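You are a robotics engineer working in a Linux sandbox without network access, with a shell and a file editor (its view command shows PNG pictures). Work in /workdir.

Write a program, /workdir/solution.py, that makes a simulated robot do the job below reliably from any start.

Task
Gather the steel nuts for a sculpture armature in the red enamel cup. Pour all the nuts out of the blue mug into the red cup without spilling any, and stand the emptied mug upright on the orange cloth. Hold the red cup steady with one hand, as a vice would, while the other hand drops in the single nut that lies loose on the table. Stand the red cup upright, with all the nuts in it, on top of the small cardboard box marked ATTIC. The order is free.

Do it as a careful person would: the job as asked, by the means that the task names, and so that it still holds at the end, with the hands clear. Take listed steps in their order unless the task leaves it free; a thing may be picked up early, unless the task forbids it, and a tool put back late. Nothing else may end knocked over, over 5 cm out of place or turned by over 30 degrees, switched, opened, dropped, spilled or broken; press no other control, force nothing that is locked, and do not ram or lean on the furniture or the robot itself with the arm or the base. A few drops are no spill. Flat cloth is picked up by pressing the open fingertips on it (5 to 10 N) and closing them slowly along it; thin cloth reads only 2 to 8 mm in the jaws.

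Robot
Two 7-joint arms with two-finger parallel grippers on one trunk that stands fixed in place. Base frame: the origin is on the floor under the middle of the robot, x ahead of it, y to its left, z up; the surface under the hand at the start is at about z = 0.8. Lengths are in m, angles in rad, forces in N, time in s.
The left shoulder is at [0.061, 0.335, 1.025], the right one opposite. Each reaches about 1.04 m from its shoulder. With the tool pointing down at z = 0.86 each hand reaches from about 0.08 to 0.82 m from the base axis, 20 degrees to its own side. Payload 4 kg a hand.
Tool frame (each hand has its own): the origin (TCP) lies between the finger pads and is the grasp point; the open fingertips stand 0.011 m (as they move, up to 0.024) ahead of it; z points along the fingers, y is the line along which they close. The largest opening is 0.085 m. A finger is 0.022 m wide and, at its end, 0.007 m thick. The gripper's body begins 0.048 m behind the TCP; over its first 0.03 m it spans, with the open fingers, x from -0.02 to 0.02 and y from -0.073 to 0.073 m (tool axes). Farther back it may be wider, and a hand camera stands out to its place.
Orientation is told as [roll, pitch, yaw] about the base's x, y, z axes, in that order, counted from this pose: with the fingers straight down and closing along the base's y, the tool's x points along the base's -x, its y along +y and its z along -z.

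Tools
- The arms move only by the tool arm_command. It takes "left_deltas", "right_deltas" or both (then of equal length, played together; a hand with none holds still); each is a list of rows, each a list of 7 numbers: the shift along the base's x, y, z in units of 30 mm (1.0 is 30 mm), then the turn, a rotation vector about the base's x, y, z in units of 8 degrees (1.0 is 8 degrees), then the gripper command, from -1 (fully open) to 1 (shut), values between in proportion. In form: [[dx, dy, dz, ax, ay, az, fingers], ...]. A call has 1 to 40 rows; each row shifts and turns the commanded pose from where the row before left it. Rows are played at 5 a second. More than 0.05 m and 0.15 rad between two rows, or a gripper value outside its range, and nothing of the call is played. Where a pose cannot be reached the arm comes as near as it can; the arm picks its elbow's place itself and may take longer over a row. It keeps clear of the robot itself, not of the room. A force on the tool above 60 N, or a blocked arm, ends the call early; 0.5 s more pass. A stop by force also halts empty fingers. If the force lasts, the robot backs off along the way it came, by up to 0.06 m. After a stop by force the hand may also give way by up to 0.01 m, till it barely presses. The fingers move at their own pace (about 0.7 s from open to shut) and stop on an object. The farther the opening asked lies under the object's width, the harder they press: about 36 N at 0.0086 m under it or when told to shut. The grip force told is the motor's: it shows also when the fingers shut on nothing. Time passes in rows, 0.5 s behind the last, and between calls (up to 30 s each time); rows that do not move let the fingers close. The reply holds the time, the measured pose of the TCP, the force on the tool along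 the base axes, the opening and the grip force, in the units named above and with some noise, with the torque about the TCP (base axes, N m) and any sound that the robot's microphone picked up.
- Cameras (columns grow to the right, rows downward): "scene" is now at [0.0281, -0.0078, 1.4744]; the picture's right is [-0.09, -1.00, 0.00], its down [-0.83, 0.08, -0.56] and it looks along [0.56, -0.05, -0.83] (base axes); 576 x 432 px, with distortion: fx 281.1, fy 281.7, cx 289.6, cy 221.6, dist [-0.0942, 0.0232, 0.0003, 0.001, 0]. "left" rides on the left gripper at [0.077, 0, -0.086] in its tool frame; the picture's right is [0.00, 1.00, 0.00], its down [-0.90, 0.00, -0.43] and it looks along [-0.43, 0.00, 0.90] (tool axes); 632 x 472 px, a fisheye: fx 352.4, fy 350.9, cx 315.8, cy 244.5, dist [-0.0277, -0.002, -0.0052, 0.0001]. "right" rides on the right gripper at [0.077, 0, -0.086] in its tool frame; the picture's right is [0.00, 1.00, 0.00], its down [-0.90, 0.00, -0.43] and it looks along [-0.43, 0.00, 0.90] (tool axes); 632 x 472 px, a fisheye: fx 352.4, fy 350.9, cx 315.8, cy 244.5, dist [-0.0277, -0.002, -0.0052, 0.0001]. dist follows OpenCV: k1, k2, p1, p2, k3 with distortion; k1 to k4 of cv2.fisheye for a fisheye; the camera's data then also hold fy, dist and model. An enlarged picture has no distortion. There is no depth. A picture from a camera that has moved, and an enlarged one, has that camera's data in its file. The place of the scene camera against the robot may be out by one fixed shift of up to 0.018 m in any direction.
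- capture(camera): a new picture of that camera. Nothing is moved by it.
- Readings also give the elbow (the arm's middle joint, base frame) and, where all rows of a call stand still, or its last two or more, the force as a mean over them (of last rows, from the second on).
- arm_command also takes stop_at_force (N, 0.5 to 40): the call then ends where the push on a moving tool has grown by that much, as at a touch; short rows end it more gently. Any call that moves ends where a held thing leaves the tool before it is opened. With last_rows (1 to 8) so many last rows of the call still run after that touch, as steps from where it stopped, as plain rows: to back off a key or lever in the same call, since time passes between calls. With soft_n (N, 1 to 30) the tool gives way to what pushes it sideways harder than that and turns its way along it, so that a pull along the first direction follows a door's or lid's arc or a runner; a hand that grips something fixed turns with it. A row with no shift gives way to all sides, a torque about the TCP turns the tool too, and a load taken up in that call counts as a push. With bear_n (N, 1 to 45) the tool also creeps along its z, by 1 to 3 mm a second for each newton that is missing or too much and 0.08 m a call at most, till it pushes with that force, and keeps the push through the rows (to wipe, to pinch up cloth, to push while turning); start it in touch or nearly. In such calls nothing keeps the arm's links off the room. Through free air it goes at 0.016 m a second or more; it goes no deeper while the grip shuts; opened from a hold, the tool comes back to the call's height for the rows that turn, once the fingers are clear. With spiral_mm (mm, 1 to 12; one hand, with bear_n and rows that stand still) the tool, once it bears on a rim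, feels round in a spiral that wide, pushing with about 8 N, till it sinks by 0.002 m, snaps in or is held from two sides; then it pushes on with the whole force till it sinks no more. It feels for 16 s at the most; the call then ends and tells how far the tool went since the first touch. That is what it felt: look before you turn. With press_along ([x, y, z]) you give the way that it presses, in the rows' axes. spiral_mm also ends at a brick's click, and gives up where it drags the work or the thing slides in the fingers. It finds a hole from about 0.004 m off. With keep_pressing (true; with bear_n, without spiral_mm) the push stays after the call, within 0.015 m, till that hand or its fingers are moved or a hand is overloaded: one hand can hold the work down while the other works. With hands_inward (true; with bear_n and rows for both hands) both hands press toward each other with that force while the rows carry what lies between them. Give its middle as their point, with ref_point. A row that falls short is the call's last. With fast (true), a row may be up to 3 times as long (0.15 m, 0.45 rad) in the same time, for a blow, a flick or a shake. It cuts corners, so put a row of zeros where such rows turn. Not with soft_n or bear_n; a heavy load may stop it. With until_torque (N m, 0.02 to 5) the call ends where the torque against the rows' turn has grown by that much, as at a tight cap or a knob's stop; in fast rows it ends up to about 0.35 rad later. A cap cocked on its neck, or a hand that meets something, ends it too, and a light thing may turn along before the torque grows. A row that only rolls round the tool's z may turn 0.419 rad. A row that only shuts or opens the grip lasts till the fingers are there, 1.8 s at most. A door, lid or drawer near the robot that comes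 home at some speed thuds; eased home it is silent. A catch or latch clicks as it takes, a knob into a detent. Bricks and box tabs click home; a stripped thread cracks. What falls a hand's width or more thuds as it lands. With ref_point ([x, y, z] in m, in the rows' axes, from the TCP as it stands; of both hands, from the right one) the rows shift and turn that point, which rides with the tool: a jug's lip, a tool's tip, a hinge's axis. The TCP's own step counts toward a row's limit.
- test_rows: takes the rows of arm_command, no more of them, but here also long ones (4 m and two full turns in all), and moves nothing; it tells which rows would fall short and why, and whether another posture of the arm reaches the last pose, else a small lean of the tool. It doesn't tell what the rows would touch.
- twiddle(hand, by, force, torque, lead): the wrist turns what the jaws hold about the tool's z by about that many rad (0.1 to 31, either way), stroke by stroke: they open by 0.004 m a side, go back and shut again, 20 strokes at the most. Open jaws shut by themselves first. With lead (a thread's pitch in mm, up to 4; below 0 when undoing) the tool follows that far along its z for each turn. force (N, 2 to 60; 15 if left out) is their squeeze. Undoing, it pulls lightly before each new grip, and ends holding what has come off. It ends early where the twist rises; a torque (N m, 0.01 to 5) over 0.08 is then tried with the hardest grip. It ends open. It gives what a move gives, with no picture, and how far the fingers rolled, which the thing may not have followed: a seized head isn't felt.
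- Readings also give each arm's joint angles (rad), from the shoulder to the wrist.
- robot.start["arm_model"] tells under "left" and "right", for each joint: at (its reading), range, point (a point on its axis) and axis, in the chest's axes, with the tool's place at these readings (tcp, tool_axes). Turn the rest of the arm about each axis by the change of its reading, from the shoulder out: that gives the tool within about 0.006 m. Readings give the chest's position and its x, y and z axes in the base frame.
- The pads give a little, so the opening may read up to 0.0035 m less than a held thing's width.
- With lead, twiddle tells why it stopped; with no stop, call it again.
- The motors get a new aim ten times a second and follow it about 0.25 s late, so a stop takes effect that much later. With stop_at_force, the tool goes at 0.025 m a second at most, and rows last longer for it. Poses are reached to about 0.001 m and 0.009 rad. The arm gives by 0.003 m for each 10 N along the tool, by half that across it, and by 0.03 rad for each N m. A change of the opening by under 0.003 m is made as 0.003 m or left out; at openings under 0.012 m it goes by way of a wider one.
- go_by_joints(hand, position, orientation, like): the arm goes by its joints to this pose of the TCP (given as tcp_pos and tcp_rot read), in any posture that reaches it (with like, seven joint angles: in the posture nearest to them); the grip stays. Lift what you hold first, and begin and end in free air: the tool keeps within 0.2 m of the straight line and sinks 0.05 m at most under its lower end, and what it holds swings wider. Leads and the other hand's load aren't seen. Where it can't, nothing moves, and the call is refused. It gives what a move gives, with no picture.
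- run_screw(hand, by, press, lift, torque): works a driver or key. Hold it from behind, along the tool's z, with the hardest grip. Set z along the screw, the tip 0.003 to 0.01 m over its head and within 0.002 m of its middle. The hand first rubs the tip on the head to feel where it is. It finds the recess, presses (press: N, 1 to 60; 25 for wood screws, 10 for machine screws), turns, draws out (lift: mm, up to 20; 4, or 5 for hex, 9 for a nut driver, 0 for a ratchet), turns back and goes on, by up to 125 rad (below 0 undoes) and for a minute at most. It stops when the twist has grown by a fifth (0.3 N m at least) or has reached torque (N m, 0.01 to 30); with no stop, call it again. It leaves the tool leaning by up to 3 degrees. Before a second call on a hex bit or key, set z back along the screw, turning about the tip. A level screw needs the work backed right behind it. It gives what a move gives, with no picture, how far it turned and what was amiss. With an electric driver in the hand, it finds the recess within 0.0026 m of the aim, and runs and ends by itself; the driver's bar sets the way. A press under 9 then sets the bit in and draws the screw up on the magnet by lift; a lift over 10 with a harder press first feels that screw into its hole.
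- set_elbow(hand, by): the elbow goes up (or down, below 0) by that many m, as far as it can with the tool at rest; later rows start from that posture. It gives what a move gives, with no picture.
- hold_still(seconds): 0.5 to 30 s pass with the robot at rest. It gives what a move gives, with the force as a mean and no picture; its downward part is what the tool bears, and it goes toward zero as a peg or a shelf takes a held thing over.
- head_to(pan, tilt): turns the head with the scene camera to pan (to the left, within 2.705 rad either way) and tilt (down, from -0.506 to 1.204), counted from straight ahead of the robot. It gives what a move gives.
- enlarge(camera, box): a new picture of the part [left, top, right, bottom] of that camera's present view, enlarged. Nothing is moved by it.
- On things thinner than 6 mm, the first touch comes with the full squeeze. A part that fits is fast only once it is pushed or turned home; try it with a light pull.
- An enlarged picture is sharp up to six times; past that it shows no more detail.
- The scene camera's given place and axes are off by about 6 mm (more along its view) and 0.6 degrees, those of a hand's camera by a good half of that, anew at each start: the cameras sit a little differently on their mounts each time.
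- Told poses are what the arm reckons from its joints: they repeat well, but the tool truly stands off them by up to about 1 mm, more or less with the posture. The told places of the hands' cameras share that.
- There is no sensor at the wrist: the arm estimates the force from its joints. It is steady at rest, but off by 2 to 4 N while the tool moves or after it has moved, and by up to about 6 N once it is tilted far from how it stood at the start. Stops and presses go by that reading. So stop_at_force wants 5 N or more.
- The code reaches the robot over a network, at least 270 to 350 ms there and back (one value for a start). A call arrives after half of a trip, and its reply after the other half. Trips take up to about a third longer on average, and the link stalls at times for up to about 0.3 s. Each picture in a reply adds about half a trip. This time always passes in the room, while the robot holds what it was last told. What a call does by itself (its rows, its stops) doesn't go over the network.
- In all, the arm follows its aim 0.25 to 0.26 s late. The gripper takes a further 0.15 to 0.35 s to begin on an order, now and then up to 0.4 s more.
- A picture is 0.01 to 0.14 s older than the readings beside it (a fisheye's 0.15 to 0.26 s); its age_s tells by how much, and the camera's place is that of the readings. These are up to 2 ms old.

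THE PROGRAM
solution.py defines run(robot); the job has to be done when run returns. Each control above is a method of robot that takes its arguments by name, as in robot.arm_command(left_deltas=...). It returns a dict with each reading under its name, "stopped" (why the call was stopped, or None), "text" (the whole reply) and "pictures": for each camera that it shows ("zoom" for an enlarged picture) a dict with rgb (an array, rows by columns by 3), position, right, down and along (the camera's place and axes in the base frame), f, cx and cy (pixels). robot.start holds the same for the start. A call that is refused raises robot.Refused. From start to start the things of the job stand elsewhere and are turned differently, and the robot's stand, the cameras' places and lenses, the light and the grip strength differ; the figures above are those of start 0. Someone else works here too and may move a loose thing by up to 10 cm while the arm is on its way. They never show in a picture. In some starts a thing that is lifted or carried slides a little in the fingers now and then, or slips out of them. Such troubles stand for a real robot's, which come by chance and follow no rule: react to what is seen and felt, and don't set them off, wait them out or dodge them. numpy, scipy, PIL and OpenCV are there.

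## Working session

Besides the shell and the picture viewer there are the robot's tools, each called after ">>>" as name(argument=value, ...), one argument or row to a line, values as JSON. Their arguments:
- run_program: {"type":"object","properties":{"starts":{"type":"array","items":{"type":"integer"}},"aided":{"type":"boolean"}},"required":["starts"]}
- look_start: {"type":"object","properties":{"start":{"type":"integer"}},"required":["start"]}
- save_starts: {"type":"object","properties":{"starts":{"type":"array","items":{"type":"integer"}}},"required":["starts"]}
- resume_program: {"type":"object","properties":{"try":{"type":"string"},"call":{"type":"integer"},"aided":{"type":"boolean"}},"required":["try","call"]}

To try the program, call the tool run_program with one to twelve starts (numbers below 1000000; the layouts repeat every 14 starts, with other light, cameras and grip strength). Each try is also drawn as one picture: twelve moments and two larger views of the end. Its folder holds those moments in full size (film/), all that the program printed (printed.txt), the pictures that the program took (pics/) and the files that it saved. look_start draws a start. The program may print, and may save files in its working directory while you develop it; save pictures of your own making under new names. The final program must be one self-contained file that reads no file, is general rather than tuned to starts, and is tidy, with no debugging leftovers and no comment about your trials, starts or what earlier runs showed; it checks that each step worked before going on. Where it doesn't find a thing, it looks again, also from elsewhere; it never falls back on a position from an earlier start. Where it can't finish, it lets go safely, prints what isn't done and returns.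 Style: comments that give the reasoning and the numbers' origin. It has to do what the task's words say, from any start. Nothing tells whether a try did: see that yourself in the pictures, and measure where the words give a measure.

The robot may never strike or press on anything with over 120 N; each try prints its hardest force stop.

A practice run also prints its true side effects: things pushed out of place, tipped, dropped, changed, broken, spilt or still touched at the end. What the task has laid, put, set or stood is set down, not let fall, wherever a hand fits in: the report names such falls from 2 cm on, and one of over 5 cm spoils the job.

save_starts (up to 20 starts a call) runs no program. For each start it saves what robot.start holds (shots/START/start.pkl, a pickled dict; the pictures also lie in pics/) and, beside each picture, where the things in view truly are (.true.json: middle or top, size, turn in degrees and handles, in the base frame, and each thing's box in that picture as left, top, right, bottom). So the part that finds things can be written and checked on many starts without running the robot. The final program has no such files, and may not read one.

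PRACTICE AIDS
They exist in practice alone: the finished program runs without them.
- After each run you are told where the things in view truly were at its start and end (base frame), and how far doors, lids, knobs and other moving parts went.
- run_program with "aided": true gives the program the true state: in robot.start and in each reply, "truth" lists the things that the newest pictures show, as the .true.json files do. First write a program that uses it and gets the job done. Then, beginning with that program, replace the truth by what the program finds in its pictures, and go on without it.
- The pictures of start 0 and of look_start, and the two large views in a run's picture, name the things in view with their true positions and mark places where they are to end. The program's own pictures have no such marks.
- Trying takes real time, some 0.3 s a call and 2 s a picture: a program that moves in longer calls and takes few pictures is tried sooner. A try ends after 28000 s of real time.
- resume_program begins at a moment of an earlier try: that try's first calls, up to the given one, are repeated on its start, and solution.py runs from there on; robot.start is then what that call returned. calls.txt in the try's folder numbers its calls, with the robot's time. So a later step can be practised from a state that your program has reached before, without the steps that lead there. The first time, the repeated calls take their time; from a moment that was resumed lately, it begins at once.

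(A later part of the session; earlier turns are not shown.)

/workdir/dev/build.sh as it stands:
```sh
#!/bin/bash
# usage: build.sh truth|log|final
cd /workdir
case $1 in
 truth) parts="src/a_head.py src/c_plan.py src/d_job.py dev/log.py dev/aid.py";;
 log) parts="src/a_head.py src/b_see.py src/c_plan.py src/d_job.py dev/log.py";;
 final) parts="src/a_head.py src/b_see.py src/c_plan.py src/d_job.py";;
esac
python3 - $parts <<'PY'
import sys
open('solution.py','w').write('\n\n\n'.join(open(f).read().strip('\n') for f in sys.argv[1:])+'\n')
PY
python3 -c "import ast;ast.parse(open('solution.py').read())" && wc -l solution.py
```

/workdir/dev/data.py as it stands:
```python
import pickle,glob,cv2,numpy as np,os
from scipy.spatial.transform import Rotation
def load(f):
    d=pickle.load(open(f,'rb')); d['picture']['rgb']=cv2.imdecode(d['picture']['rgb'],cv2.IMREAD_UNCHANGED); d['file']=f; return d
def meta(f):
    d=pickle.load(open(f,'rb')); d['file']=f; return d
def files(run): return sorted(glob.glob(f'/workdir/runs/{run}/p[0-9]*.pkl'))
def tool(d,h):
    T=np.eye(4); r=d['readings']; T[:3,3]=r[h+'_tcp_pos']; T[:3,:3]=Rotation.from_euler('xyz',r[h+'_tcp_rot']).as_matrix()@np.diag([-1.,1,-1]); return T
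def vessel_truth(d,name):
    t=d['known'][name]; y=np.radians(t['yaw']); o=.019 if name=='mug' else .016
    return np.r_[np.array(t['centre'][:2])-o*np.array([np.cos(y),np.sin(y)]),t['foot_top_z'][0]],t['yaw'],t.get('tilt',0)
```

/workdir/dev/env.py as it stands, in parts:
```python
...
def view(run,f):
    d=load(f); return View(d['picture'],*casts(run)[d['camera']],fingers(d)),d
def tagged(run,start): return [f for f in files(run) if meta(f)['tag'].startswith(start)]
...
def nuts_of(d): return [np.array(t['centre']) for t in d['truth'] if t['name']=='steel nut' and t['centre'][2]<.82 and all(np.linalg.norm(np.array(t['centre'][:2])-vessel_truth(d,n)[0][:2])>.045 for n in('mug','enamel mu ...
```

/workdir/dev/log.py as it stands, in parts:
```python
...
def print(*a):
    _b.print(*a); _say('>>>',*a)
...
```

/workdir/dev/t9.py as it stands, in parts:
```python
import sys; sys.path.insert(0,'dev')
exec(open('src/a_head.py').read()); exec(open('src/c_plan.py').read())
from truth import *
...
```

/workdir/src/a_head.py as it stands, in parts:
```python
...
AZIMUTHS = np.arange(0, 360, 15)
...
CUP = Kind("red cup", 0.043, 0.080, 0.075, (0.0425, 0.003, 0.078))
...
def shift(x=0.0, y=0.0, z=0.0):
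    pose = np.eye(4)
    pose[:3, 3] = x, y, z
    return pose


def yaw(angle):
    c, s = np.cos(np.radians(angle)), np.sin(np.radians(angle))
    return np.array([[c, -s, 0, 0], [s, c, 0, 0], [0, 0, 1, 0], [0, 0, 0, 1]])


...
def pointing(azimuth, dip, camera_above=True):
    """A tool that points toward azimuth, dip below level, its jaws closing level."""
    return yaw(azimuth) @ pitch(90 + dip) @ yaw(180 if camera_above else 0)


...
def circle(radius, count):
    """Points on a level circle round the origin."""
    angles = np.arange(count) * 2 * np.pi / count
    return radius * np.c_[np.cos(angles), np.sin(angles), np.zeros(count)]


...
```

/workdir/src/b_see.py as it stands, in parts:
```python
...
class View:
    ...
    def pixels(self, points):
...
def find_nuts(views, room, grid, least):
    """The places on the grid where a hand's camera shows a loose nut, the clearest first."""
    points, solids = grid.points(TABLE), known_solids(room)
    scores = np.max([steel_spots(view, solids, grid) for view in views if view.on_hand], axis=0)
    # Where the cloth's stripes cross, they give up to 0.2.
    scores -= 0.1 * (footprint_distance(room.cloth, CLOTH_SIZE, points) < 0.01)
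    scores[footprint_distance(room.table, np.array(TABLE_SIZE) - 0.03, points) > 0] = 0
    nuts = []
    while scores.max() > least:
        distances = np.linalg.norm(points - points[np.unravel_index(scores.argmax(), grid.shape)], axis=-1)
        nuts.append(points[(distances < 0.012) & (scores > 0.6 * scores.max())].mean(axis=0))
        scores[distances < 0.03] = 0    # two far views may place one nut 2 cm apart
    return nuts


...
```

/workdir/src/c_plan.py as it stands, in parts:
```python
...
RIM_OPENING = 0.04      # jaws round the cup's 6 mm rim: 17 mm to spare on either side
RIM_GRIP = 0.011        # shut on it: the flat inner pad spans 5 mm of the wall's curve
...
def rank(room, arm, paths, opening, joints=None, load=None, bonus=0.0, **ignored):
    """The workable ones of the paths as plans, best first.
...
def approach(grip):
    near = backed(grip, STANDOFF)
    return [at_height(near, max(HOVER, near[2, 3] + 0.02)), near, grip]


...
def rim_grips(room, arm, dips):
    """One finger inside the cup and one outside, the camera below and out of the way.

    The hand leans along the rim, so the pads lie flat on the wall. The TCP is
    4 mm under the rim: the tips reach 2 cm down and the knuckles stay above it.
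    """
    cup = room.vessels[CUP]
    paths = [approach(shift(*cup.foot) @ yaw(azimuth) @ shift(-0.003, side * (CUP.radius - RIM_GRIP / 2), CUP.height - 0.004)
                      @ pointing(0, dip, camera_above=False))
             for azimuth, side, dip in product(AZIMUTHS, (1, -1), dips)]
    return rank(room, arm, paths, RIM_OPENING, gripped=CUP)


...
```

```bash
cd /workdir && sed -n 1,300p src/d_job.py
```

```text
# ---------------------------------------------------------------- driving the robot

FAST = (0.045, 0.14)      # shift (m) and turn (rad) per row: just under the limits of a row
STEADY = (0.020, 0.10)    # with a load
SLOW = (0.008, 0.06)      # next to things, and while the nuts slide
DOWNWARD = np.diag([-1.0, 1.0, -1.0])    # the tool's axes when roll, pitch and yaw are 0
# Where an idle hand waits: out of the other's way, its camera facing the table's middle.
PARKED = {"left": shift(0.45, 0.42, 1.12) @ pointing(-75, 32),
          "right": shift(0.45, -0.42, 1.12) @ pointing(75, 32)}
# Where a hand goes to look straight down on what is hidden from there.
LOOKOUTS = [("right", shift(0.38, -0.08, 1.12) @ pointing(20, 65)),
            ("left", shift(0.62, 0.10, 1.12) @ pointing(-30, 65))]


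def other(hand):
    return HANDS[1 - HANDS.index(hand)]


class Body:
    """The robot's hands and cameras, in terms of poses and openings."""

    def __init__(self, robot):
        self.robot, self.readings = robot, robot.start
        chest = np.array(robot.start["chest position"])
        self.arms = {hand: Arm(robot.start["arm_model"][hand], chest) for hand in HANDS}
        self.asked = dict.fromkeys(HANDS, FULL_OPENING)
        self.calibrations = {}

    def tool(self, hand):
        pose = shift(*self.readings[hand + "_tcp_pos"])
        pose[:3, :3] = Rotation.from_euler("xyz", self.readings[hand + "_tcp_rot"]).as_matrix() @ DOWNWARD
        return pose

    def joints(self, hand):
        return np.array(self.readings[hand + "_joint angles"])

    def opening(self, hand):
        return self.readings[hand + "_finger_gap"]

    def rows(self, hand, poses, pace):
        rows, last = [], self.tool(hand)
        fingers = 1 - 2 * self.asked[hand] / FULL_OPENING
        for pose in poses:
            step, turn = pose[:3, 3] - last[:3, 3], turn_between(last, pose)
            count = int(1 + max(np.linalg.norm(step) / pace[0], np.linalg.norm(turn) / pace[1]))
            rows += [np.r_[step / 0.03 / count, np.degrees(turn) / 8 / count, fingers].tolist()] * count
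            last = pose
        return rows

    def can_follow(self, hand, poses):
        """Ask the robot itself; a test takes long rows, so a whole path fits in one."""
        rows = self.rows(hand, poses, (0.3, 1.0))
        return "every row is in reach" in self.robot.test_rows(**{hand + "_deltas": rows})["text"]

    def try_move(self, hand, poses, pace, **options):
        """Go through the poses; gives why the robot stopped early, or None."""
        rows = self.rows(hand, poses, pace)
        for first in range(0, len(rows), 40):
            self.readings = self.robot.arm_command(**{hand + "_deltas": rows[first:first + 40]}, **options)
            if self.readings["stopped"]:
                return self.readings["stopped"]
        if np.linalg.norm(self.tool(hand)[:3, 3] - poses[-1][:3, 3]) > 0.008:
            return "it fell short"
        return None

    def move(self, hand, poses, pace, **options):
        why = self.try_move(hand, poses, pace, **options)
        if why:
            raise Setback(f"the {hand} hand did not get there: {why}")

    def set_jaws(self, hand, opening):
        if opening != self.asked[hand]:
            self.asked[hand] = opening
            row = [0.0] * 6 + [1 - 2 * opening / FULL_OPENING]
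            self.readings = self.robot.arm_command(**{hand + "_deltas": [row]})

    def wait(self, seconds):
        self.readings = self.robot.hold_still(seconds=seconds)

    def travel(self, hand, pose, like):
        """A long way through free air, into the posture like."""
        angles = Rotation.from_matrix(pose[:3, :3] @ DOWNWARD).as_euler("xyz")
        self.readings = self.robot.go_by_joints(hand=hand, position=pose[:3, 3].tolist(),
                                                orientation=angles.tolist(), like=like.tolist())
        if self.readings["stopped"]:
            raise Setback(f"the {hand} arm was stopped: {self.readings['stopped']}")

    def withdraw(self, hand):
        """Draw the fingers back along themselves, then rise into free air."""
        if self.tool(hand)[2, 3] < HOVER - 0.02:
            self.try_move(hand, [backed(self.tool(hand), 0.05)], STEADY)
            self.try_move(hand, [at_height(self.tool(hand), max(HOVER, self.tool(hand)[2, 3] + 0.08))], FAST)

    def go_to(self, hand, pose):
        """To a pose in free air, with the wrist flipped whichever way is nearer."""
        if np.abs(self.tool(hand) - pose).max() > 0.03:
            self.withdraw(hand)
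            postures = self.arms[hand].postures(pose[None])[:, 0]
            self.travel(hand, pose, min(postures, key=lambda q: np.abs(q - self.joints(hand)).max()))

    def park(self, hand):
        self.go_to(hand, PARKED[hand])

    def view(self, camera):
        """A new picture. Each camera's first is of the table, past open jaws, and calibrates it."""
        picture = self.robot.capture(camera=camera)["pictures"][camera]
        on_hand = camera in HANDS
        if camera not in self.calibrations:
            raw = View(picture)
            offset = mount_error(raw, self.tool(camera)) if on_hand else np.zeros(3)
            self.calibrations[camera] = raw.wood()[:2] - WOOD, offset
        fingers = finger_solids(self.tool(camera), self.opening(camera)) if on_hand else []
        return View(picture, *self.calibrations[camera], fingers)

    def look(self, cameras=("scene",) + HANDS):
        return [self.view(camera) for camera in cameras]


# ---------------------------------------------------------------- the job

MOVED = 0.02    # a thing this far from where it was planned for needs a new plan
EMPTY = 0.003   # jaws that read less than this hold nothing


@dataclass
class Load:
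    """What a hand carries."""
    hand: str
    kind: Kind          # None for a nut
    home: np.ndarray    # its pose where it was taken
    grip: np.ndarray    # its pose in the tool frame
    setbacks: int = 0


def stands_on(vessel, top, size):
    """Whether the vessel's whole base is on the rectangle top, give or take 1 cm for the measuring."""
    return (vessel is not None and top is not None and abs(vessel.foot[2] - top[2, 3]) < 0.01
            and footprint_distance(top, np.array(size) - 2 * vessel.kind.radius, vessel.foot) < 0.01)


def correction(seen, planned, name, tolerance=MOVED):
    """The shift from where a thing was planned for to where it is seen, if that is small."""
    if np.linalg.norm(seen - planned) > tolerance:
        raise Setback(f"the {name} is not where it was")
    return shift(*(seen - planned))


class Job:
    def __init__(self, robot):
        self.body, self.room = Body(robot), Room()
        self.load = None
        self.emptied = False
        self.pours_done = 0
        self.nuts_added = 0
        self.grips_tried = []   # tool poses
        self.nuts_tried = []    # places

    # ---- looking

    def survey(self):
        """Find everything anew from the parked hands and, if something is missing, also from above."""
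        body = self.body
        for hand in HANDS:
            body.park(hand)
        views = body.look()
        missing = self.find_things(views)
        for hand, pose in LOOKOUTS:
            if missing or (not self.nuts_added and self.next_nut() is None):
                body.go_to(hand, pose)
                views.append(body.view(hand))
                body.park(hand)
                missing = self.find_things(views)
        if missing:
            raise Setback("not found: " + ", ".join(missing))
        self.room.clutter = find_clutter(views, self.room)

    def find_things(self, views):
        """Fill in the room from the views; gives the names of what is needed and was not found."""
        room = self.room
        if room.table is None:
            room.table = find_table(views)
        room.cloth = find_cloth(views, room.cloth)
        lids = {label: find_lid(views, label, room.boxes.get(label)) for label in PRINTS}
        room.boxes = {label: lid for label, lid in lids.items() if lid is not None}
        vessels = {kind: find_vessel(views, kind, room.boxes.values()) for kind in (MUG, CUP)}
        room.vessels = {kind: vessel for kind, vessel in vessels.items() if vessel}
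        needed = {"table": room.table, "cloth": room.cloth, "ATTIC box": lids["ATTIC"],
                  MUG.name: vessels[MUG], CUP.name: vessels[CUP]}
        missing = [name for name, thing in needed.items() if thing is None]
        room.nuts = [] if missing else find_nuts(views, room, WORKTOP.refined(0.002), 0.2)
        return missing

    def find_again(self, views, kind):
        """Where the vessel's foot is now: it is sought near where it was, then anywhere."""
        last = self.room.vessels[kind]
        vessel = (fit_vessel(views, kind, last.foot, MOVED, last.handle)
                  or find_vessel(views, kind, self.room.boxes.values()))
        if vessel is None:
            raise Setback(f"the {kind.name} is out of sight")
        self.room.vessels[kind] = vessel
        return vessel.foot

    def find_stand(self, views):
        """The middle of the cloth, if the mug is held, or else of the ATTIC lid.

        The hand and its load cover much of it at the end; shifted, it would show again.
        """
        room = self.room
        if self.load.kind is MUG:
            seen = find_cloth(views, room.cloth)
            room.cloth = room.cloth if seen is None else seen
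            return room.cloth[:3, 3]
        seen = find_lid(views, "ATTIC", room.boxes["ATTIC"])
        room.boxes["ATTIC"] = room.boxes["ATTIC"] if seen is None else seen
        return room.boxes["ATTIC"][:3, 3]

    def next_nut(self):
        """The loose nut that was reached for the least, and fewer than four times; or None."""
        def tries(nut):
            return sum(np.linalg.norm(nut - place) < 0.015 for place in self.nuts_tried)

        return min((nut for nut in self.room.nuts if tries(nut) < 4), key=tries, default=None)

    # ---- taking hold

    def untried(self, plans):
        """The plans whose grip is new: one that did not work once may well fail again."""
        return [plan for plan in plans
                if all(np.abs(plan.path[-1] - grip).max() > 0.05 for grip in self.grips_tried)]

    def choose(self, hands, grips, sequel, what):
        """The first of the hands with a grip after which the sequel is possible, and the best such grip."""
        for hand in hands:
            arm = self.body.arms[hand]
            plan = with_sequel(self.untried(grips(arm)), lambda grip: sequel(arm, grip))
            if plan:
                return hand, plan
        raise Setback(f"no way to {what}")

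    def grasp(self, hand, plan, opening, widths, place, locate, name):
        """Shut the jaws on the thing that was seen at place, looking again at each stage."""
        body = self.body
        self.grips_tried.append(plan.path[-1])
        body.set_jaws(hand, opening)
        body.travel(hand, plan.path[0], plan.start)
        for distance, pace in ((STANDOFF, FAST), (0.045, STEADY)):
            body.move(hand, [backed(correction(locate(), place, name) @ plan.path[-1], distance)], pace)
        grip = correction(locate(), place, name) @ plan.path[-1]
        body.move(hand, [backed(grip, 0.04), grip], SLOW, stop_at_force=12)
        body.set_jaws(hand, 0)
        if not widths[0] < body.opening(hand) < widths[1]:
            raise Setback(f"the jaws missed the {name}")

    def clamp(self, hand, plan, kind):
        """Grip a vessel where it stands; gives the place of its foot after that."""
        def locate():
            return self.find_again(self.body.look(HANDS), kind)

        opening, widths = (FULL_OPENING, (0.073, 0.082)) if kind is MUG else (RIM_OPENING, (EMPTY, 0.016))
        self.grasp(hand, plan, opening, widths, self.room.vessels[kind].foot, locate, kind.name)
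        return locate()

    def take(self, hand, plan, kind):
        self.clamp(hand, plan, kind)
        home = self.room.vessels[kind].pose
        self.load = Load(hand, kind, home, np.linalg.inv(self.body.tool(hand)) @ home)

    def take_mug(self):
        room, mug = self.room, self.room.vessels[MUG]

        def sequel(arm, grip):
            if self.is_to_pour():
                return pours(room, arm, grip.end, grip.path[-1], mug)
            return carries(room, arm, grip.end, grip.path[-1], mug, room.cloth[:3, 3], 2 * MUG.radius)

        self.take(*self.choose(("right", "left"), lambda arm: mug_grips(room, arm), sequel, "take the mug"), MUG)

    def take_cup(self):
        room, cup = self.room, self.room.vessels[CUP]

        def sequel(arm, grip):
            return carries(room, arm, grip.end, grip.path[-1], cup, room.boxes["ATTIC"][:3, 3], RIM_GRIP)

        self.take(*self.choose(HANDS, lambda arm: rim_grips(room, arm, (60, 50)), sequel, "take the cup"), CUP)

    def take_nut(self, nut):
        body, room = self.body, self.room
        self.nuts_tried.append(nut)
        hand, plan = self.choose(("right", "left"), lambda arm: nut_grips(room, arm, nut),
                                 lambda arm, grip: [grip], "pick up the nut")

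        def locate():
            """From this near little else looks like a nut, and the hand's shadow dims the real one."""
            near = find_nuts([body.view(hand)], room, Grid.around(nut, 0.05, 0.001), 0.08)
            if not near:
                raise Setback("the nut is out of sight")
            return min(near, key=lambda place: np.linalg.norm(place - nut))

        # It is 9 mm wide if it stands on edge, and 22 mm over its corners.
        self.grasp(hand, plan, NUT_OPENING, (0.005, 0.025), nut, locate, "nut")
```

```bash
cd /workdir && sed -n 300,510p src/d_job.py; cat dev/env.py; cat dev/log.py
```

```text
        self.grasp(hand, plan, NUT_OPENING, (0.005, 0.025), nut, locate, "nut")
        tool = body.tool(hand)
        self.load = Load(hand, None, shift(*nut), np.linalg.inv(tool) @ shift(*nut))
        body.move(hand, [backed(tool, 0.04)], STEADY)

    # ---- carrying

    def held(self):
        """The pose of the load."""
        return self.body.tool(self.load.hand) @ self.load.grip

    def check_grip(self, hand):
        if self.body.opening(hand) < EMPTY:
            raise Setback(f"the {hand} hand has lost its hold")

    def refit(self, view):
        """Find how the held vessel sits in the fingers by now; tilted far, it shows too poorly."""
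        if self.held()[2, 2] > np.cos(np.radians(70)):
            pose = fit_held(view, self.load.kind, self.held())
            self.load.grip = np.linalg.inv(self.body.tool(self.load.hand)) @ pose

    def watch(self):
        """Check on the held vessel; gives views of the room with the vessel blanked out."""
        hand = self.load.hand
        views = self.body.look((hand, other(hand), "scene"))
        self.refit(views[0])
        return [view.without(vessel_solids(self.load.kind, self.held(), 0.003)) for view in views]

    def confirmed(self, plans, what):
        """The path of the best of the plans that the robot says the carrying hand can follow."""
        for plan in plans[:6]:
            if self.body.can_follow(self.load.hand, plan.path[1:]):
                return plan.path
        raise Setback(f"no way to {what}")

    def route(self, planner, what, *arguments):
        """Poses for the held vessel by that planner, the first of them where it is, but upright."""
        body, load, now = self.body, self.load, self.held()
        vessel = Vessel(load.kind, now[:3, 3], heading(now[:3, 0]))
        plans = planner(self.room, body.arms[load.hand], body.joints(load.hand),
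                        vessel.pose @ np.linalg.inv(load.grip), vessel, *arguments)
        return self.confirmed(plans, what) @ load.grip

    def carry(self, poses, pace):
        """Take the load through poses of its own, however it sits in the fingers."""
        self.body.move(self.load.hand, np.array(poses) @ np.linalg.inv(self.load.grip), pace)
        self.check_grip(self.load.hand)

    def let_go(self, hand):
        """Open by 15 mm a side, which is free of anything, and leave."""
        body = self.body
        if body.asked[hand] == 0:
            body.set_jaws(hand, min(body.opening(hand) + 0.03, FULL_OPENING))
        body.withdraw(hand)

    def set_down(self, level):
        """Lower the load until it rests on something, at that level or above, and let go.

        The force reading is unsteady, so a touch too high counts only if the next try gets no lower.
        """
        body, hand = self.body, self.load.hand
        for _ in range(4):
            before = self.held()[2, 3]
            body.try_move(hand, [raised(body.tool(hand), level - 0.015 - before)], SLOW, stop_at_force=7)
            self.check_grip(hand)
            after = self.held()[2, 3]
            if body.readings["stopped"] and (after < level + 0.005 or before - after < 0.003):
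                self.load = None
                return self.let_go(hand)
        raise Setback("the load came to rest on nothing")

    def stand(self):
        """Stand the held vessel in its place. That may be 3 cm off before the base would overhang."""
        hand, name = self.load.hand, self.load.kind.name
        goal = self.find_stand(self.watch())
        route = self.route(carries, f"carry the {name}", goal, self.body.opening(hand))
        for leg in (route[1:4], route[4:-1]):
            self.carry(leg, STEADY)
            correction(self.find_stand(self.watch()), goal, f"place for the {name}", tolerance=0.03)
        self.carry([route[-2]], SLOW)
        self.set_down(goal[2])

    def put_back(self):
        """Set the load down where it was taken, by way of a height that clears everything."""
        home = self.load.home
        self.carry([at_height(self.held(), max(HIGH, self.held()[2, 3])), at_height(home, HIGH)], STEADY)
        self.set_down(home[2, 3])

    # ---- filling the cup

    def is_to_pour(self):
        return not self.emptied and self.pours_done < 3

    def pour(self):
        """Tip the mug in stages, checking on the cup up to just before the nuts slide."""
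        place = self.find_again(self.watch(), CUP)
        route = self.route(pours, "pour the mug")
        self.carry(route[1:3], STEADY)
        way_back = [route[2]]
        try:
            for leg, pace in ((route[3:6], STEADY), (route[6:8], SLOW), (route[8:-1], SLOW)):
                leg = correction(self.find_again(self.watch(), CUP), place, CUP.name) @ leg
                self.carry(leg, pace)
                way_back[:0] = leg[::-1]
            self.pours_done += 1
            self.body.wait(0.8)
        finally:
            self.carry(way_back, STEADY)
        view = self.body.view(self.load.hand)
        self.refit(view)
        self.emptied = not shows_nuts(view, self.held())

    def drop_in(self):
        """Clamp the cup with the free hand, and let the nut go inside it."""
        body, room, hand = self.body, self.room, self.load.hand
        holder = other(hand)
        body.park(holder)
        place = self.find_again(body.look(), CUP)

        def ways_in(hold):
            return drops(room, body.arms[hand], body.joints(hand), body.tool(hand), hold.path[-1])

        hold = with_sequel(self.untried(rim_grips(room, body.arms[holder], (45,))), ways_in, 8)
        if hold is None:
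            raise Setback("no way to hold the cup")
        path = self.confirmed(ways_in(hold), "bring the nut to the cup")
        body.move(hand, path[1:4], STEADY)
        beside, over, inside = correction(self.clamp(holder, hold, CUP), place, CUP.name) @ path[4:]
        body.move(hand, [beside, over], STEADY)
        try:
            body.move(hand, [inside], SLOW, stop_at_force=12)
            for each in HANDS:
                self.check_grip(each)
            body.set_jaws(hand, body.opening(hand) + 0.012)
            self.load = None
            self.nuts_added += 1
            body.wait(0.8)
        finally:
            body.move(hand, [over, beside], STEADY)
        self.let_go(holder)

    # ---- the whole

    def mug_stands(self):
        return stands_on(self.room.vessels.get(MUG), self.room.cloth, CLOTH_SIZE)

    def cup_stands(self):
        return stands_on(self.room.vessels.get(CUP), self.room.boxes.get("ATTIC"), BOX_SIZE[:2])

    def advance(self):
        """Do the next thing that is missing; False when a fresh look shows that nothing is."""
        load = self.load
        if load is None:
            self.survey()
            if self.is_to_pour() or not self.mug_stands():
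                self.take_mug()
            elif (nut := self.next_nut()) is not None:
                self.take_nut(nut)
            elif not self.cup_stands():
                self.take_cup()
            else:
                return False
        elif load.setbacks > 1:
            self.put_back()     # to try again with another grip
        elif load.kind is None:
            self.drop_in()
        elif load.kind is MUG and self.is_to_pour():
            self.pour()
        else:
            self.stand()
        return True

    def recover(self):
        """After a setback: note whether the load is still there, and take the free hands away."""
        self.body.wait(1)
        if self.load and self.body.opening(self.load.hand) < EMPTY:
            self.load = None
        for hand in HANDS:
            if self.load and self.load.hand == hand:
                self.load.setbacks += 1
            else:
                self.let_go(hand)

    def wind_up(self):
        """Put down what is still held, failing all else right where it is, and tell what is not done."""
        for put_down in (self.put_back, lambda: self.set_down(TABLE)):
            if self.load:
                with suppress(Setback):
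                    put_down()
        steps = {"pour all the nuts out of the mug": self.emptied,
                 "stand the mug on the cloth": self.mug_stands(),
                 "drop the loose nut into the cup": self.nuts_added and not self.room.nuts,
                 "stand the cup on the ATTIC box": self.cup_stands(),
                 "empty the hands": not self.load}
        undone = [step for step, done in steps.items() if not done]
        print("Not done: " + "; ".join(undone) if undone else "All steps are done.")


def run(robot):
    job = Job(robot)
    for _ in range(30):     # the job takes eight steps, and each setback one or two more
        try:
            if not job.advance():
                break
        except (Setback, robot.Refused) as why:
            print("Setback:", why)
            job.recover()
    job.wind_up()
import sys,time; sys.path.insert(0,'/workdir/dev')
from data import *; from pm import montage,label
exec(open('/workdir/src/a_head.py').read()); exec(open('/workdir/src/b_see.py').read())
RUNS=[os.path.basename(r) for r in sorted(glob.glob('/workdir/runs/007*'))]
OLD=[os.path.basename(r) for r in sorted(glob.glob('/workdir/runs/00[56]*'))]
_C={}
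def casts(run):
    if run not in _C:
        c={}
        for f in files(run):
            d=meta(f)
            if d['tag'].startswith('survey') and d['camera'] not in c: 
                d=load(f); v=View(d['picture']); h=d['camera']
                c[h]=(v.wood()[:2]-WOOD,(0,0,0) if h=='scene' else mount_error(v,tool(d,h)))
            if len(c)==3: break
        _C[run]=c
    return _C[run]
def fingers(d):
    h=d['camera']; return () if h=='scene' else finger_solids(tool(d,h),d['readings'][h+'_finger_gap'])
def view(run,f):
    d=load(f); return View(d['picture'],*casts(run)[d['camera']],fingers(d)),d
def tagged(run,start): return [f for f in files(run) if meta(f)['tag'].startswith(start)]
def surveys(run):
    F=tagged(run,'survey'); return [F[i:i+3] for i in range(0,len(F),3)]
def pose_of(t,z): return shift(*t['centre'][:2],z)@yaw(t.get('yaw',0))

def room_of(V,last=None):
    r=Room(); last=last or Room(); r.table=find_table(V); r.cloth=find_cloth(V,last.cloth)
    r.boxes={l:p for l in PRINTS if (p:=find_lid(V,l,last.boxes.get(l))) is not None}
    r.vessels={k:find_vessel(V,k,r.boxes.values()) for k in(MUG,CUP)}
    return r
def nuts_of(d): return [np.array(t['centre']) for t in d['truth'] if t['name']=='steel nut' and t['centre'][2]<.82 and all(np.linalg.norm(np.array(t['centre'][:2])-vessel_truth(d,n)[0][:2])>.045 for n in('mug','enamel mug'))]

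# ======== development only: logging wrapper
import pickle, time as _time, sys as _sys
_LOGF=[None]
def _say(*a):
    if _LOGF[0] is None: _LOGF[0]=open('log.txt','w')
    _LOGF[0].write(' '.join(map(str,a))+'\n'); _LOGF[0].flush()
_TRUTH={}; _N=[0]; _NUTS=[]
class _Log:
    def __init__(s,robot):
        s.r=robot; s.start=robot.start; s.Refused=robot.Refused; s.last=robot.start; s.note(robot.start); s.dump(robot.start,'start')
    def note(s,rep):
        T=rep.get('truth') or []
        for t in T:
            n=t['name']
            if n=='stored box': n='CELLAR' if t['centre'][1]>.33 and abs(t['yaw']+90)<1 else 'ATTIC'
            if n=='steel nut': continue
            if n in _TRUTH and n not in('mug','enamel mug','stuffed envelope') and np.linalg.norm(np.subtract(t['centre'],_TRUTH[n]['centre']))>.004: _say('   SHIFTED',n,_TRUTH[n]['centre'],t['centre'])
            _TRUTH[n]=t
        if rep.get('pictures'): _NUTS.append([t for t in T if t['name']=='steel nut'])
    def dump(s,rep,tag):
        for c,p in rep['pictures'].items():
            p=dict(p); p['rgb']=cv2.imencode('.png',p['rgb'])[1]; _N[0]+=1
            st={k:v for k,v in s.last.items() if k not in('pictures','truth','text')}
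            pickle.dump(dict(camera=c,picture=p,truth=rep.get('truth'),known=dict(_TRUTH),readings=st,tag=tag),open(f'p{_N[0]:03d}_{c}.pkl','wb'))
    def __getattr__(s,name):
        f=getattr(s.r,name)
        def g(**kw):
            f0=_sys._getframe(1); tag=[]
            while f0 and f0.f_code.co_name!='run': tag.append(f0.f_code.co_name); f0=f0.f_back
            tag='<'.join(t for t in tag if t[0]!='<' and t not in('try_move','look','view','w'))
            try: rep=f(**kw)
            except s.Refused as e: _say('   REFUSED',name,tag,e); raise
            s.note(rep)
            if 'time' in rep:
                s.last=rep; h=kw.get('hand') or ('left' if 'left_deltas' in kw else 'right')
                extra=[l for l in rep['text'].split('\n') if not l.startswith(('left_','right_','time','chest','head','left joints','right joints'))]
                _say(f"  {rep['time']:6.1f} {h[0]} {tag[:44]:44s}",rep[h+'_tcp_pos'],'F',rep[h+'_wrist_force'],'gap',rep[h+'_finger_gap'],'q',np.round(rep[h+'_joint angles'],2).tolist(),*[e[:150] for e in extra])
            elif name=='test_rows':
                if 'every row is in reach' not in rep['text']: _say('   TEST',rep['text'][:300])
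            if rep.get('pictures'):
                s.dump(rep,tag)
                if rep.get('truth') and VERBOSE: _say(f'     p{_N[0]}',list(rep['pictures'])[0],' '.join(f"{t['name'][:6]}{t['centre']}{'t%d'%t['tilt'] if t.get('tilt') else ''}" for t in rep['truth'] if t['name'] in('mug','enamel mug','steel nut')))
            return rep
        return g
VERBOSE=False
import builtins as _b
def print(*a):
    _b.print(*a); _say('>>>',*a)
def _vt(name):
    t=_TRUTH.get(name)
    if not t: return None
    y=np.radians(t['yaw']); o=.019 if name=='mug' else .016
    return np.r_[np.array(t['centre'][:2])-o*np.array([np.cos(y),np.sin(y)]),t['foot_top_z'][0]],t['yaw'],t.get('tilt',0)
def _mm(a,b): return np.round((np.array(a)-np.array(b))*1000).astype(int).tolist()
def _hook(name,after):
    f=getattr(Job,name)
    def w(self,*a,**k):
        r=f(self,*a,**k)
        if _TRUTH:
            try: after(self,r,*a)
            except Exception as e: _say('   hook',name,repr(e))
        return r
    setattr(Job,name,w)
def _tn(kind): return 'mug' if kind is MUG else 'enamel mug'
def _h_again(self,r,views,kind):
    t=_vt(_tn(kind)); e=_mm(r,t[0]); _say('     EST',kind.name,'err',e,'handle',int(wrapped(self.room.vessels[kind].handle-t[1])),'BIG' if np.hypot(*e[:2])>8 else '')
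def _h_refit(self,r,view):
    t=_vt(_tn(self.load.kind)); p=self.held(); _say('     HELD err',_mm(p[:3,3],t[0]),'tilt est',int(np.degrees(np.arccos(p[2,2].clip(-1,1)))),'true',t[2],'grip',np.round(self.load.grip[:3,3],4).tolist())
def _h_stand(self,r,views):
    t=[v for k,v in _TRUTH.items() if (k=='ATTIC' if self.load.kind is CUP else k=='duster')][0]; _say('     GOAL err',_mm(r[:2],t['centre'][:2]))
def _h_things(self,r,views):
    _say('     SURVEY missing',r,'boxes',list(self.room.boxes),{k.name:_mm(v.foot,_vt(_tn(k))[0]) for k,v in self.room.vessels.items()},'nuts',np.round(self.room.nuts,3).tolist())
_hook('find_again',_h_again); _hook('refit',_h_refit); _hook('find_stand',_h_stand); _hook('find_things',_h_things)
_run=run
def run(robot):
    _run(_Log(robot))
```

```bash
cd /workdir && export OMP_NUM_THREADS=1 && grep -n -E ">>>|take_nut|SURVEY|SHIFTED" runs/009_start35/log.txt | cut -c1-220 | head -40; cat > dev/t39.py <<'E'
from env import *
run='009_start35'
F=tagged(run,'locate<grasp<take_nut')
ims=[]
for f in F:
    v,d=view(run,f); n=nuts_of(d); print(os.path.basename(f),d['camera'],n,d['readings'][d['camera']+'_tcp_pos'])
    im=d['picture']['rgb'].copy()
    for p in n:
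        u=v.pixels(p); cv2.circle(im,tuple(np.int32(u)),40,(0,255,0),1)
    ims.append(im)
while len(ims)%3: ims.append(ims[-1]*0)
M=np.vstack([np.hstack(ims[i:i+3]) for i in range(0,len(ims),3)])
cv2.imwrite('/workdir/dev/m.png',M[...,::-1])
E
cd dev && python3 t39.py
```

```text
3:     SURVEY missing [] boxes ['ATTIC', 'CELLAR'] {'blue mug': [0, 4, 0], 'red cup': [4, 4, 0]} nuts [[0.325, -0.031, 0.8]]
43:     SURVEY missing [] boxes ['ATTIC', 'CELLAR'] {'blue mug': [3, 2, -1], 'red cup': [4, 4, 0]} nuts [[0.325, -0.032, 0.8]]
44:   159.3 r set_jaws<grasp<take_nut<advance              [0.4498, -0.4201, 1.1199] F [1.4, 4.5, -2.7] gap 0.04 q [-0.92, 0.45, -0.16, 1.52, 2.35, -1.74, -0.97]
45:   169.2 r travel<grasp<take_nut<advance                [0.325, -0.0316, 1.0597] F [2.4, 2.1, -0.4] gap 0.04 q [0.66, 0.23, -0.24, 1.56, 0.06, 1.36, -2.47]
46:   171.6 r move<grasp<take_nut<advance                  [0.3242, -0.0368, 0.9155] F [1.1, 1.7, -1.3] gap 0.04 q [0.67, 0.37, -0.21, 1.87, 0.09, 0.92, -2.49]
47:   173.7 r move<grasp<take_nut<advance                  [0.3239, -0.0357, 0.8709] F [0.6, 1.5, -0.5] gap 0.04 q [0.7, 0.45, -0.19, 1.93, 0.12, 0.78, -2.52]
48:>>> Setback: the nut is out of sight
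53:     SURVEY missing [] boxes ['ATTIC', 'CELLAR'] {'blue mug': [3, 2, -1], 'red cup': [4, 4, 0]} nuts [[0.349, -0.111, 0.8]]
54:   217.5 r travel<grasp<take_nut<advance                [0.3492, -0.1103, 1.06] F [1.0, 1.5, 0.0] gap 0.04 q [0.48, 0.14, -0.19, 1.66, 0.03, 1.34, -1.73]
55:   219.9 r move<grasp<take_nut<advance                  [0.3473, -0.1163, 0.9152] F [0.4, 1.6, 1.5] gap 0.04 q [0.49, 0.3, -0.18, 1.98, 0.06, 0.87, -1.74]
56:   222.0 r move<grasp<take_nut<advance                  [0.3474, -0.1141, 0.8705] F [1.2, 2.1, -0.2] gap 0.04 q [0.51, 0.38, -0.16, 2.05, 0.09, 0.72, -1.77]
57:   225.4 r move<grasp<take_nut<advance                  [0.3464, -0.1135, 0.8263] F [0.4, 2.3, -0.2] gap 0.04 q [0.54, 0.47, -0.13, 2.1, 0.11, 0.57, -1.8]
58:   227.1 r set_jaws<grasp<take_nut<advance              [0.3463, -0.1135, 0.8264] F [0.2, 2.1, 0.0] gap 0.0216 q [0.54, 0.47, -0.13, 2.1, 0.11, 0.57, -1.8]
59:   228.6 r move<take_nut<advance                        [0.3467, -0.114, 0.8663] F [0.1, 2.1, -0.7] gap 0.0212 q [0.52, 0.39, -0.15, 2.06, 0.08, 0.7, -1.78]
84:     SURVEY missing [] boxes ['ATTIC', 'CELLAR'] {'blue mug': [3, 2, -1], 'red cup': [4, 3, 0]} nuts []
109:     SURVEY missing [] boxes ['ATTIC', 'CELLAR'] {'blue mug': [3, 2, -1], 'red cup': [7, 1, 0]} nuts []
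110:>>> All steps are done.
p040_right.pkl right [array([ 0.323, -0.035,  0.804])] [0.325, -0.0316, 1.0597]
p041_right.pkl right [array([ 0.323, -0.035,  0.804])] [0.3242, -0.0368, 0.9155]
p042_right.pkl right [array([ 0.347, -0.114,  0.804])] [0.3239, -0.0357, 0.8709]
p046_right.pkl right [array([ 0.347, -0.114,  0.804])] [0.3492, -0.1103, 1.06]
p047_right.pkl right [array([ 0.347, -0.114,  0.804])] [0.3473, -0.1163, 0.9152]
p048_right.pkl right [array([ 0.347, -0.114,  0.804])] [0.3474, -0.1141, 0.8705]
```

```bash
cd /workdir && python3 - <<'E'
import re
p='src/c_plan.py'; s=open(p).read()
old=s[s.index('    cup = room.vessels[CUP]\n    paths = [approach(shift(*cup.foot) @ yaw(azimuth) @ shift(-0.003'):s.index('    return rank(room, arm, paths, RIM_OPENING, gripped=CUP)')]
new='''    axis = shift(*room.vessels[CUP].foot) @ shift(z=CUP.height - 0.004)
    paths = [approach(axis @ yaw(azimuth) @ shift(-0.003, side * (CUP.radius - RIM_GRIP / 2))
                      @ pointing(0, dip, camera_above=False))
             for azimuth, side, dip in product(AZIMUTHS, (1, -1), dips)]
'''
s=s.replace(old,new); open(p,'w').write(s)
p='src/b_see.py'; s=open(p).read()
s=s.replace('"""The places on the grid where a hand\'s camera shows a loose nut, the clearest first."""','"""The places on the grid where a hand\'s camera shows a steel spot of over least, the clearest first."""')
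open(p,'w').write(s)
E
awk 'length>118{print FILENAME": "FNR": "length}' src/*.py
sed -n 120,150p src/b_see.py
python3 - <<'E'
import json,glob,collections
S=collections.defaultdict(set)
for f in glob.glob('/workdir/shots/*/pics/*.true.json'):
    T=json.load(open(f)); T=T if isinstance(T,list) else T.get('things',T)
    for t in T:
        S[t['name']].add((tuple(t.get('size',[])),tuple(t.get('foot_top_z',[]))))
for k,v in S.items(): print(k,len(v),sorted(v)[:3],sorted(v)[-1])
print(len(glob.glob('/workdir/shots/*')))
E
```

```text
# ---------------------------------------------------------------- finding flat things

def mosaic(views, z, judge):
    """judge's verdicts (1, -1, or 0 for none) at the level z of WORKTOP; near views count most."""
    points, total, weight = WORKTOP.points(z), np.zeros(WORKTOP.shape), 1e-6
    for view in views:
        if view.origin[2] > z + 0.12:   # lower views smear whatever is in the way over the level
            redness, yellowness, light = view.colours(points)
            verdicts = judge(redness, yellowness, light - view.wood()[2])
            trust = (1 if view.on_hand else 0.5) / np.linalg.norm(points - view.origin, axis=-1) ** 3
            total, weight = total + trust * verdicts, weight + trust * (np.abs(verdicts) + 0.02)
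    return total / weight


def match(verdicts, pattern, angles, z, least, last=None):
    """The pose at which a pattern of weights agrees best with the verdicts, if by the share least.

    Where the thing was last seen, it may be partly hidden by now, and less will do.
    """
    favour = 0 if last is None else 0.15 * (np.linalg.norm(WORKTOP.points(z) - last[:3, 3], axis=-1) < 0.02)
    found = []
    for angle in angles:
        weights = ndimage.rotate(pattern / np.abs(pattern).sum(), angle, order=1)
        scores = cv2.filter2D(verdicts.astype(np.float32), -1, weights, borderType=cv2.BORDER_CONSTANT) + favour
        found.append((scores.max(), *WORKTOP.place(np.unravel_index(scores.argmax(), scores.shape)), angle))
    score, x, y, angle = max(found)
    return shift(x, y, z) @ yaw(angle) if score > least else None


def patch(size, border=0.0):
    """A pattern that wants a rectangle, and a border of something else round it."""
mug 1 [((0.116, 0.078, 0.095), (0.8, 0.895))] ((0.116, 0.078, 0.095), (0.8, 0.895))
enamel mug 1 [((0.118, 0.086, 0.08), (0.8, 0.88))] ((0.118, 0.086, 0.08), (0.8, 0.88))
steel nut 2 [((0.022, 0.019, 0.009), (0.8, 0.809)), ((0.022, 0.019, 0.009), (0.807, 0.816))] ((0.022, 0.019, 0.009), (0.807, 0.816))
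duster 1 [((), ())] ((), ())
stored box 1 [((0.22, 0.16, 0.1), (0.8, 0.9))] ((0.22, 0.16, 0.1), (0.8, 0.9))
moisture meter switch 1 [((), ())] ((), ())
moisture meter 1 [((0.136, 0.04, 0.024), (0.8, 0.824))] ((0.136, 0.04, 0.024), (0.8, 0.824))
stuffed envelope 2 [((0.22, 0.11, 0.008), (0.8, 0.808)), ((0.22, 0.11, 0.008), (0.808, 0.816))] ((0.22, 0.11, 0.008), (0.808, 0.816))
cash box key 1 [((0.024, 0.004, 0.032), (0.885, 0.917))] ((0.024, 0.004, 0.032), (0.885, 0.917))
cash box lock 1 [((), ())] ((), ())
cash box lid 1 [((), ())] ((), ())
cash box 1 [((0.25, 0.17, 0.06), (0.8, 0.86))] ((0.25, 0.17, 0.06), (0.8, 0.86))
20
```

```bash
cd /workdir && dev/build.sh final && python3 -m pyflakes solution.py 2>&1 | head; grep -n "open(\|pickle\|truth" solution.py
```

```text
1483 solution.py
python3.13: No module named pyflakes
```

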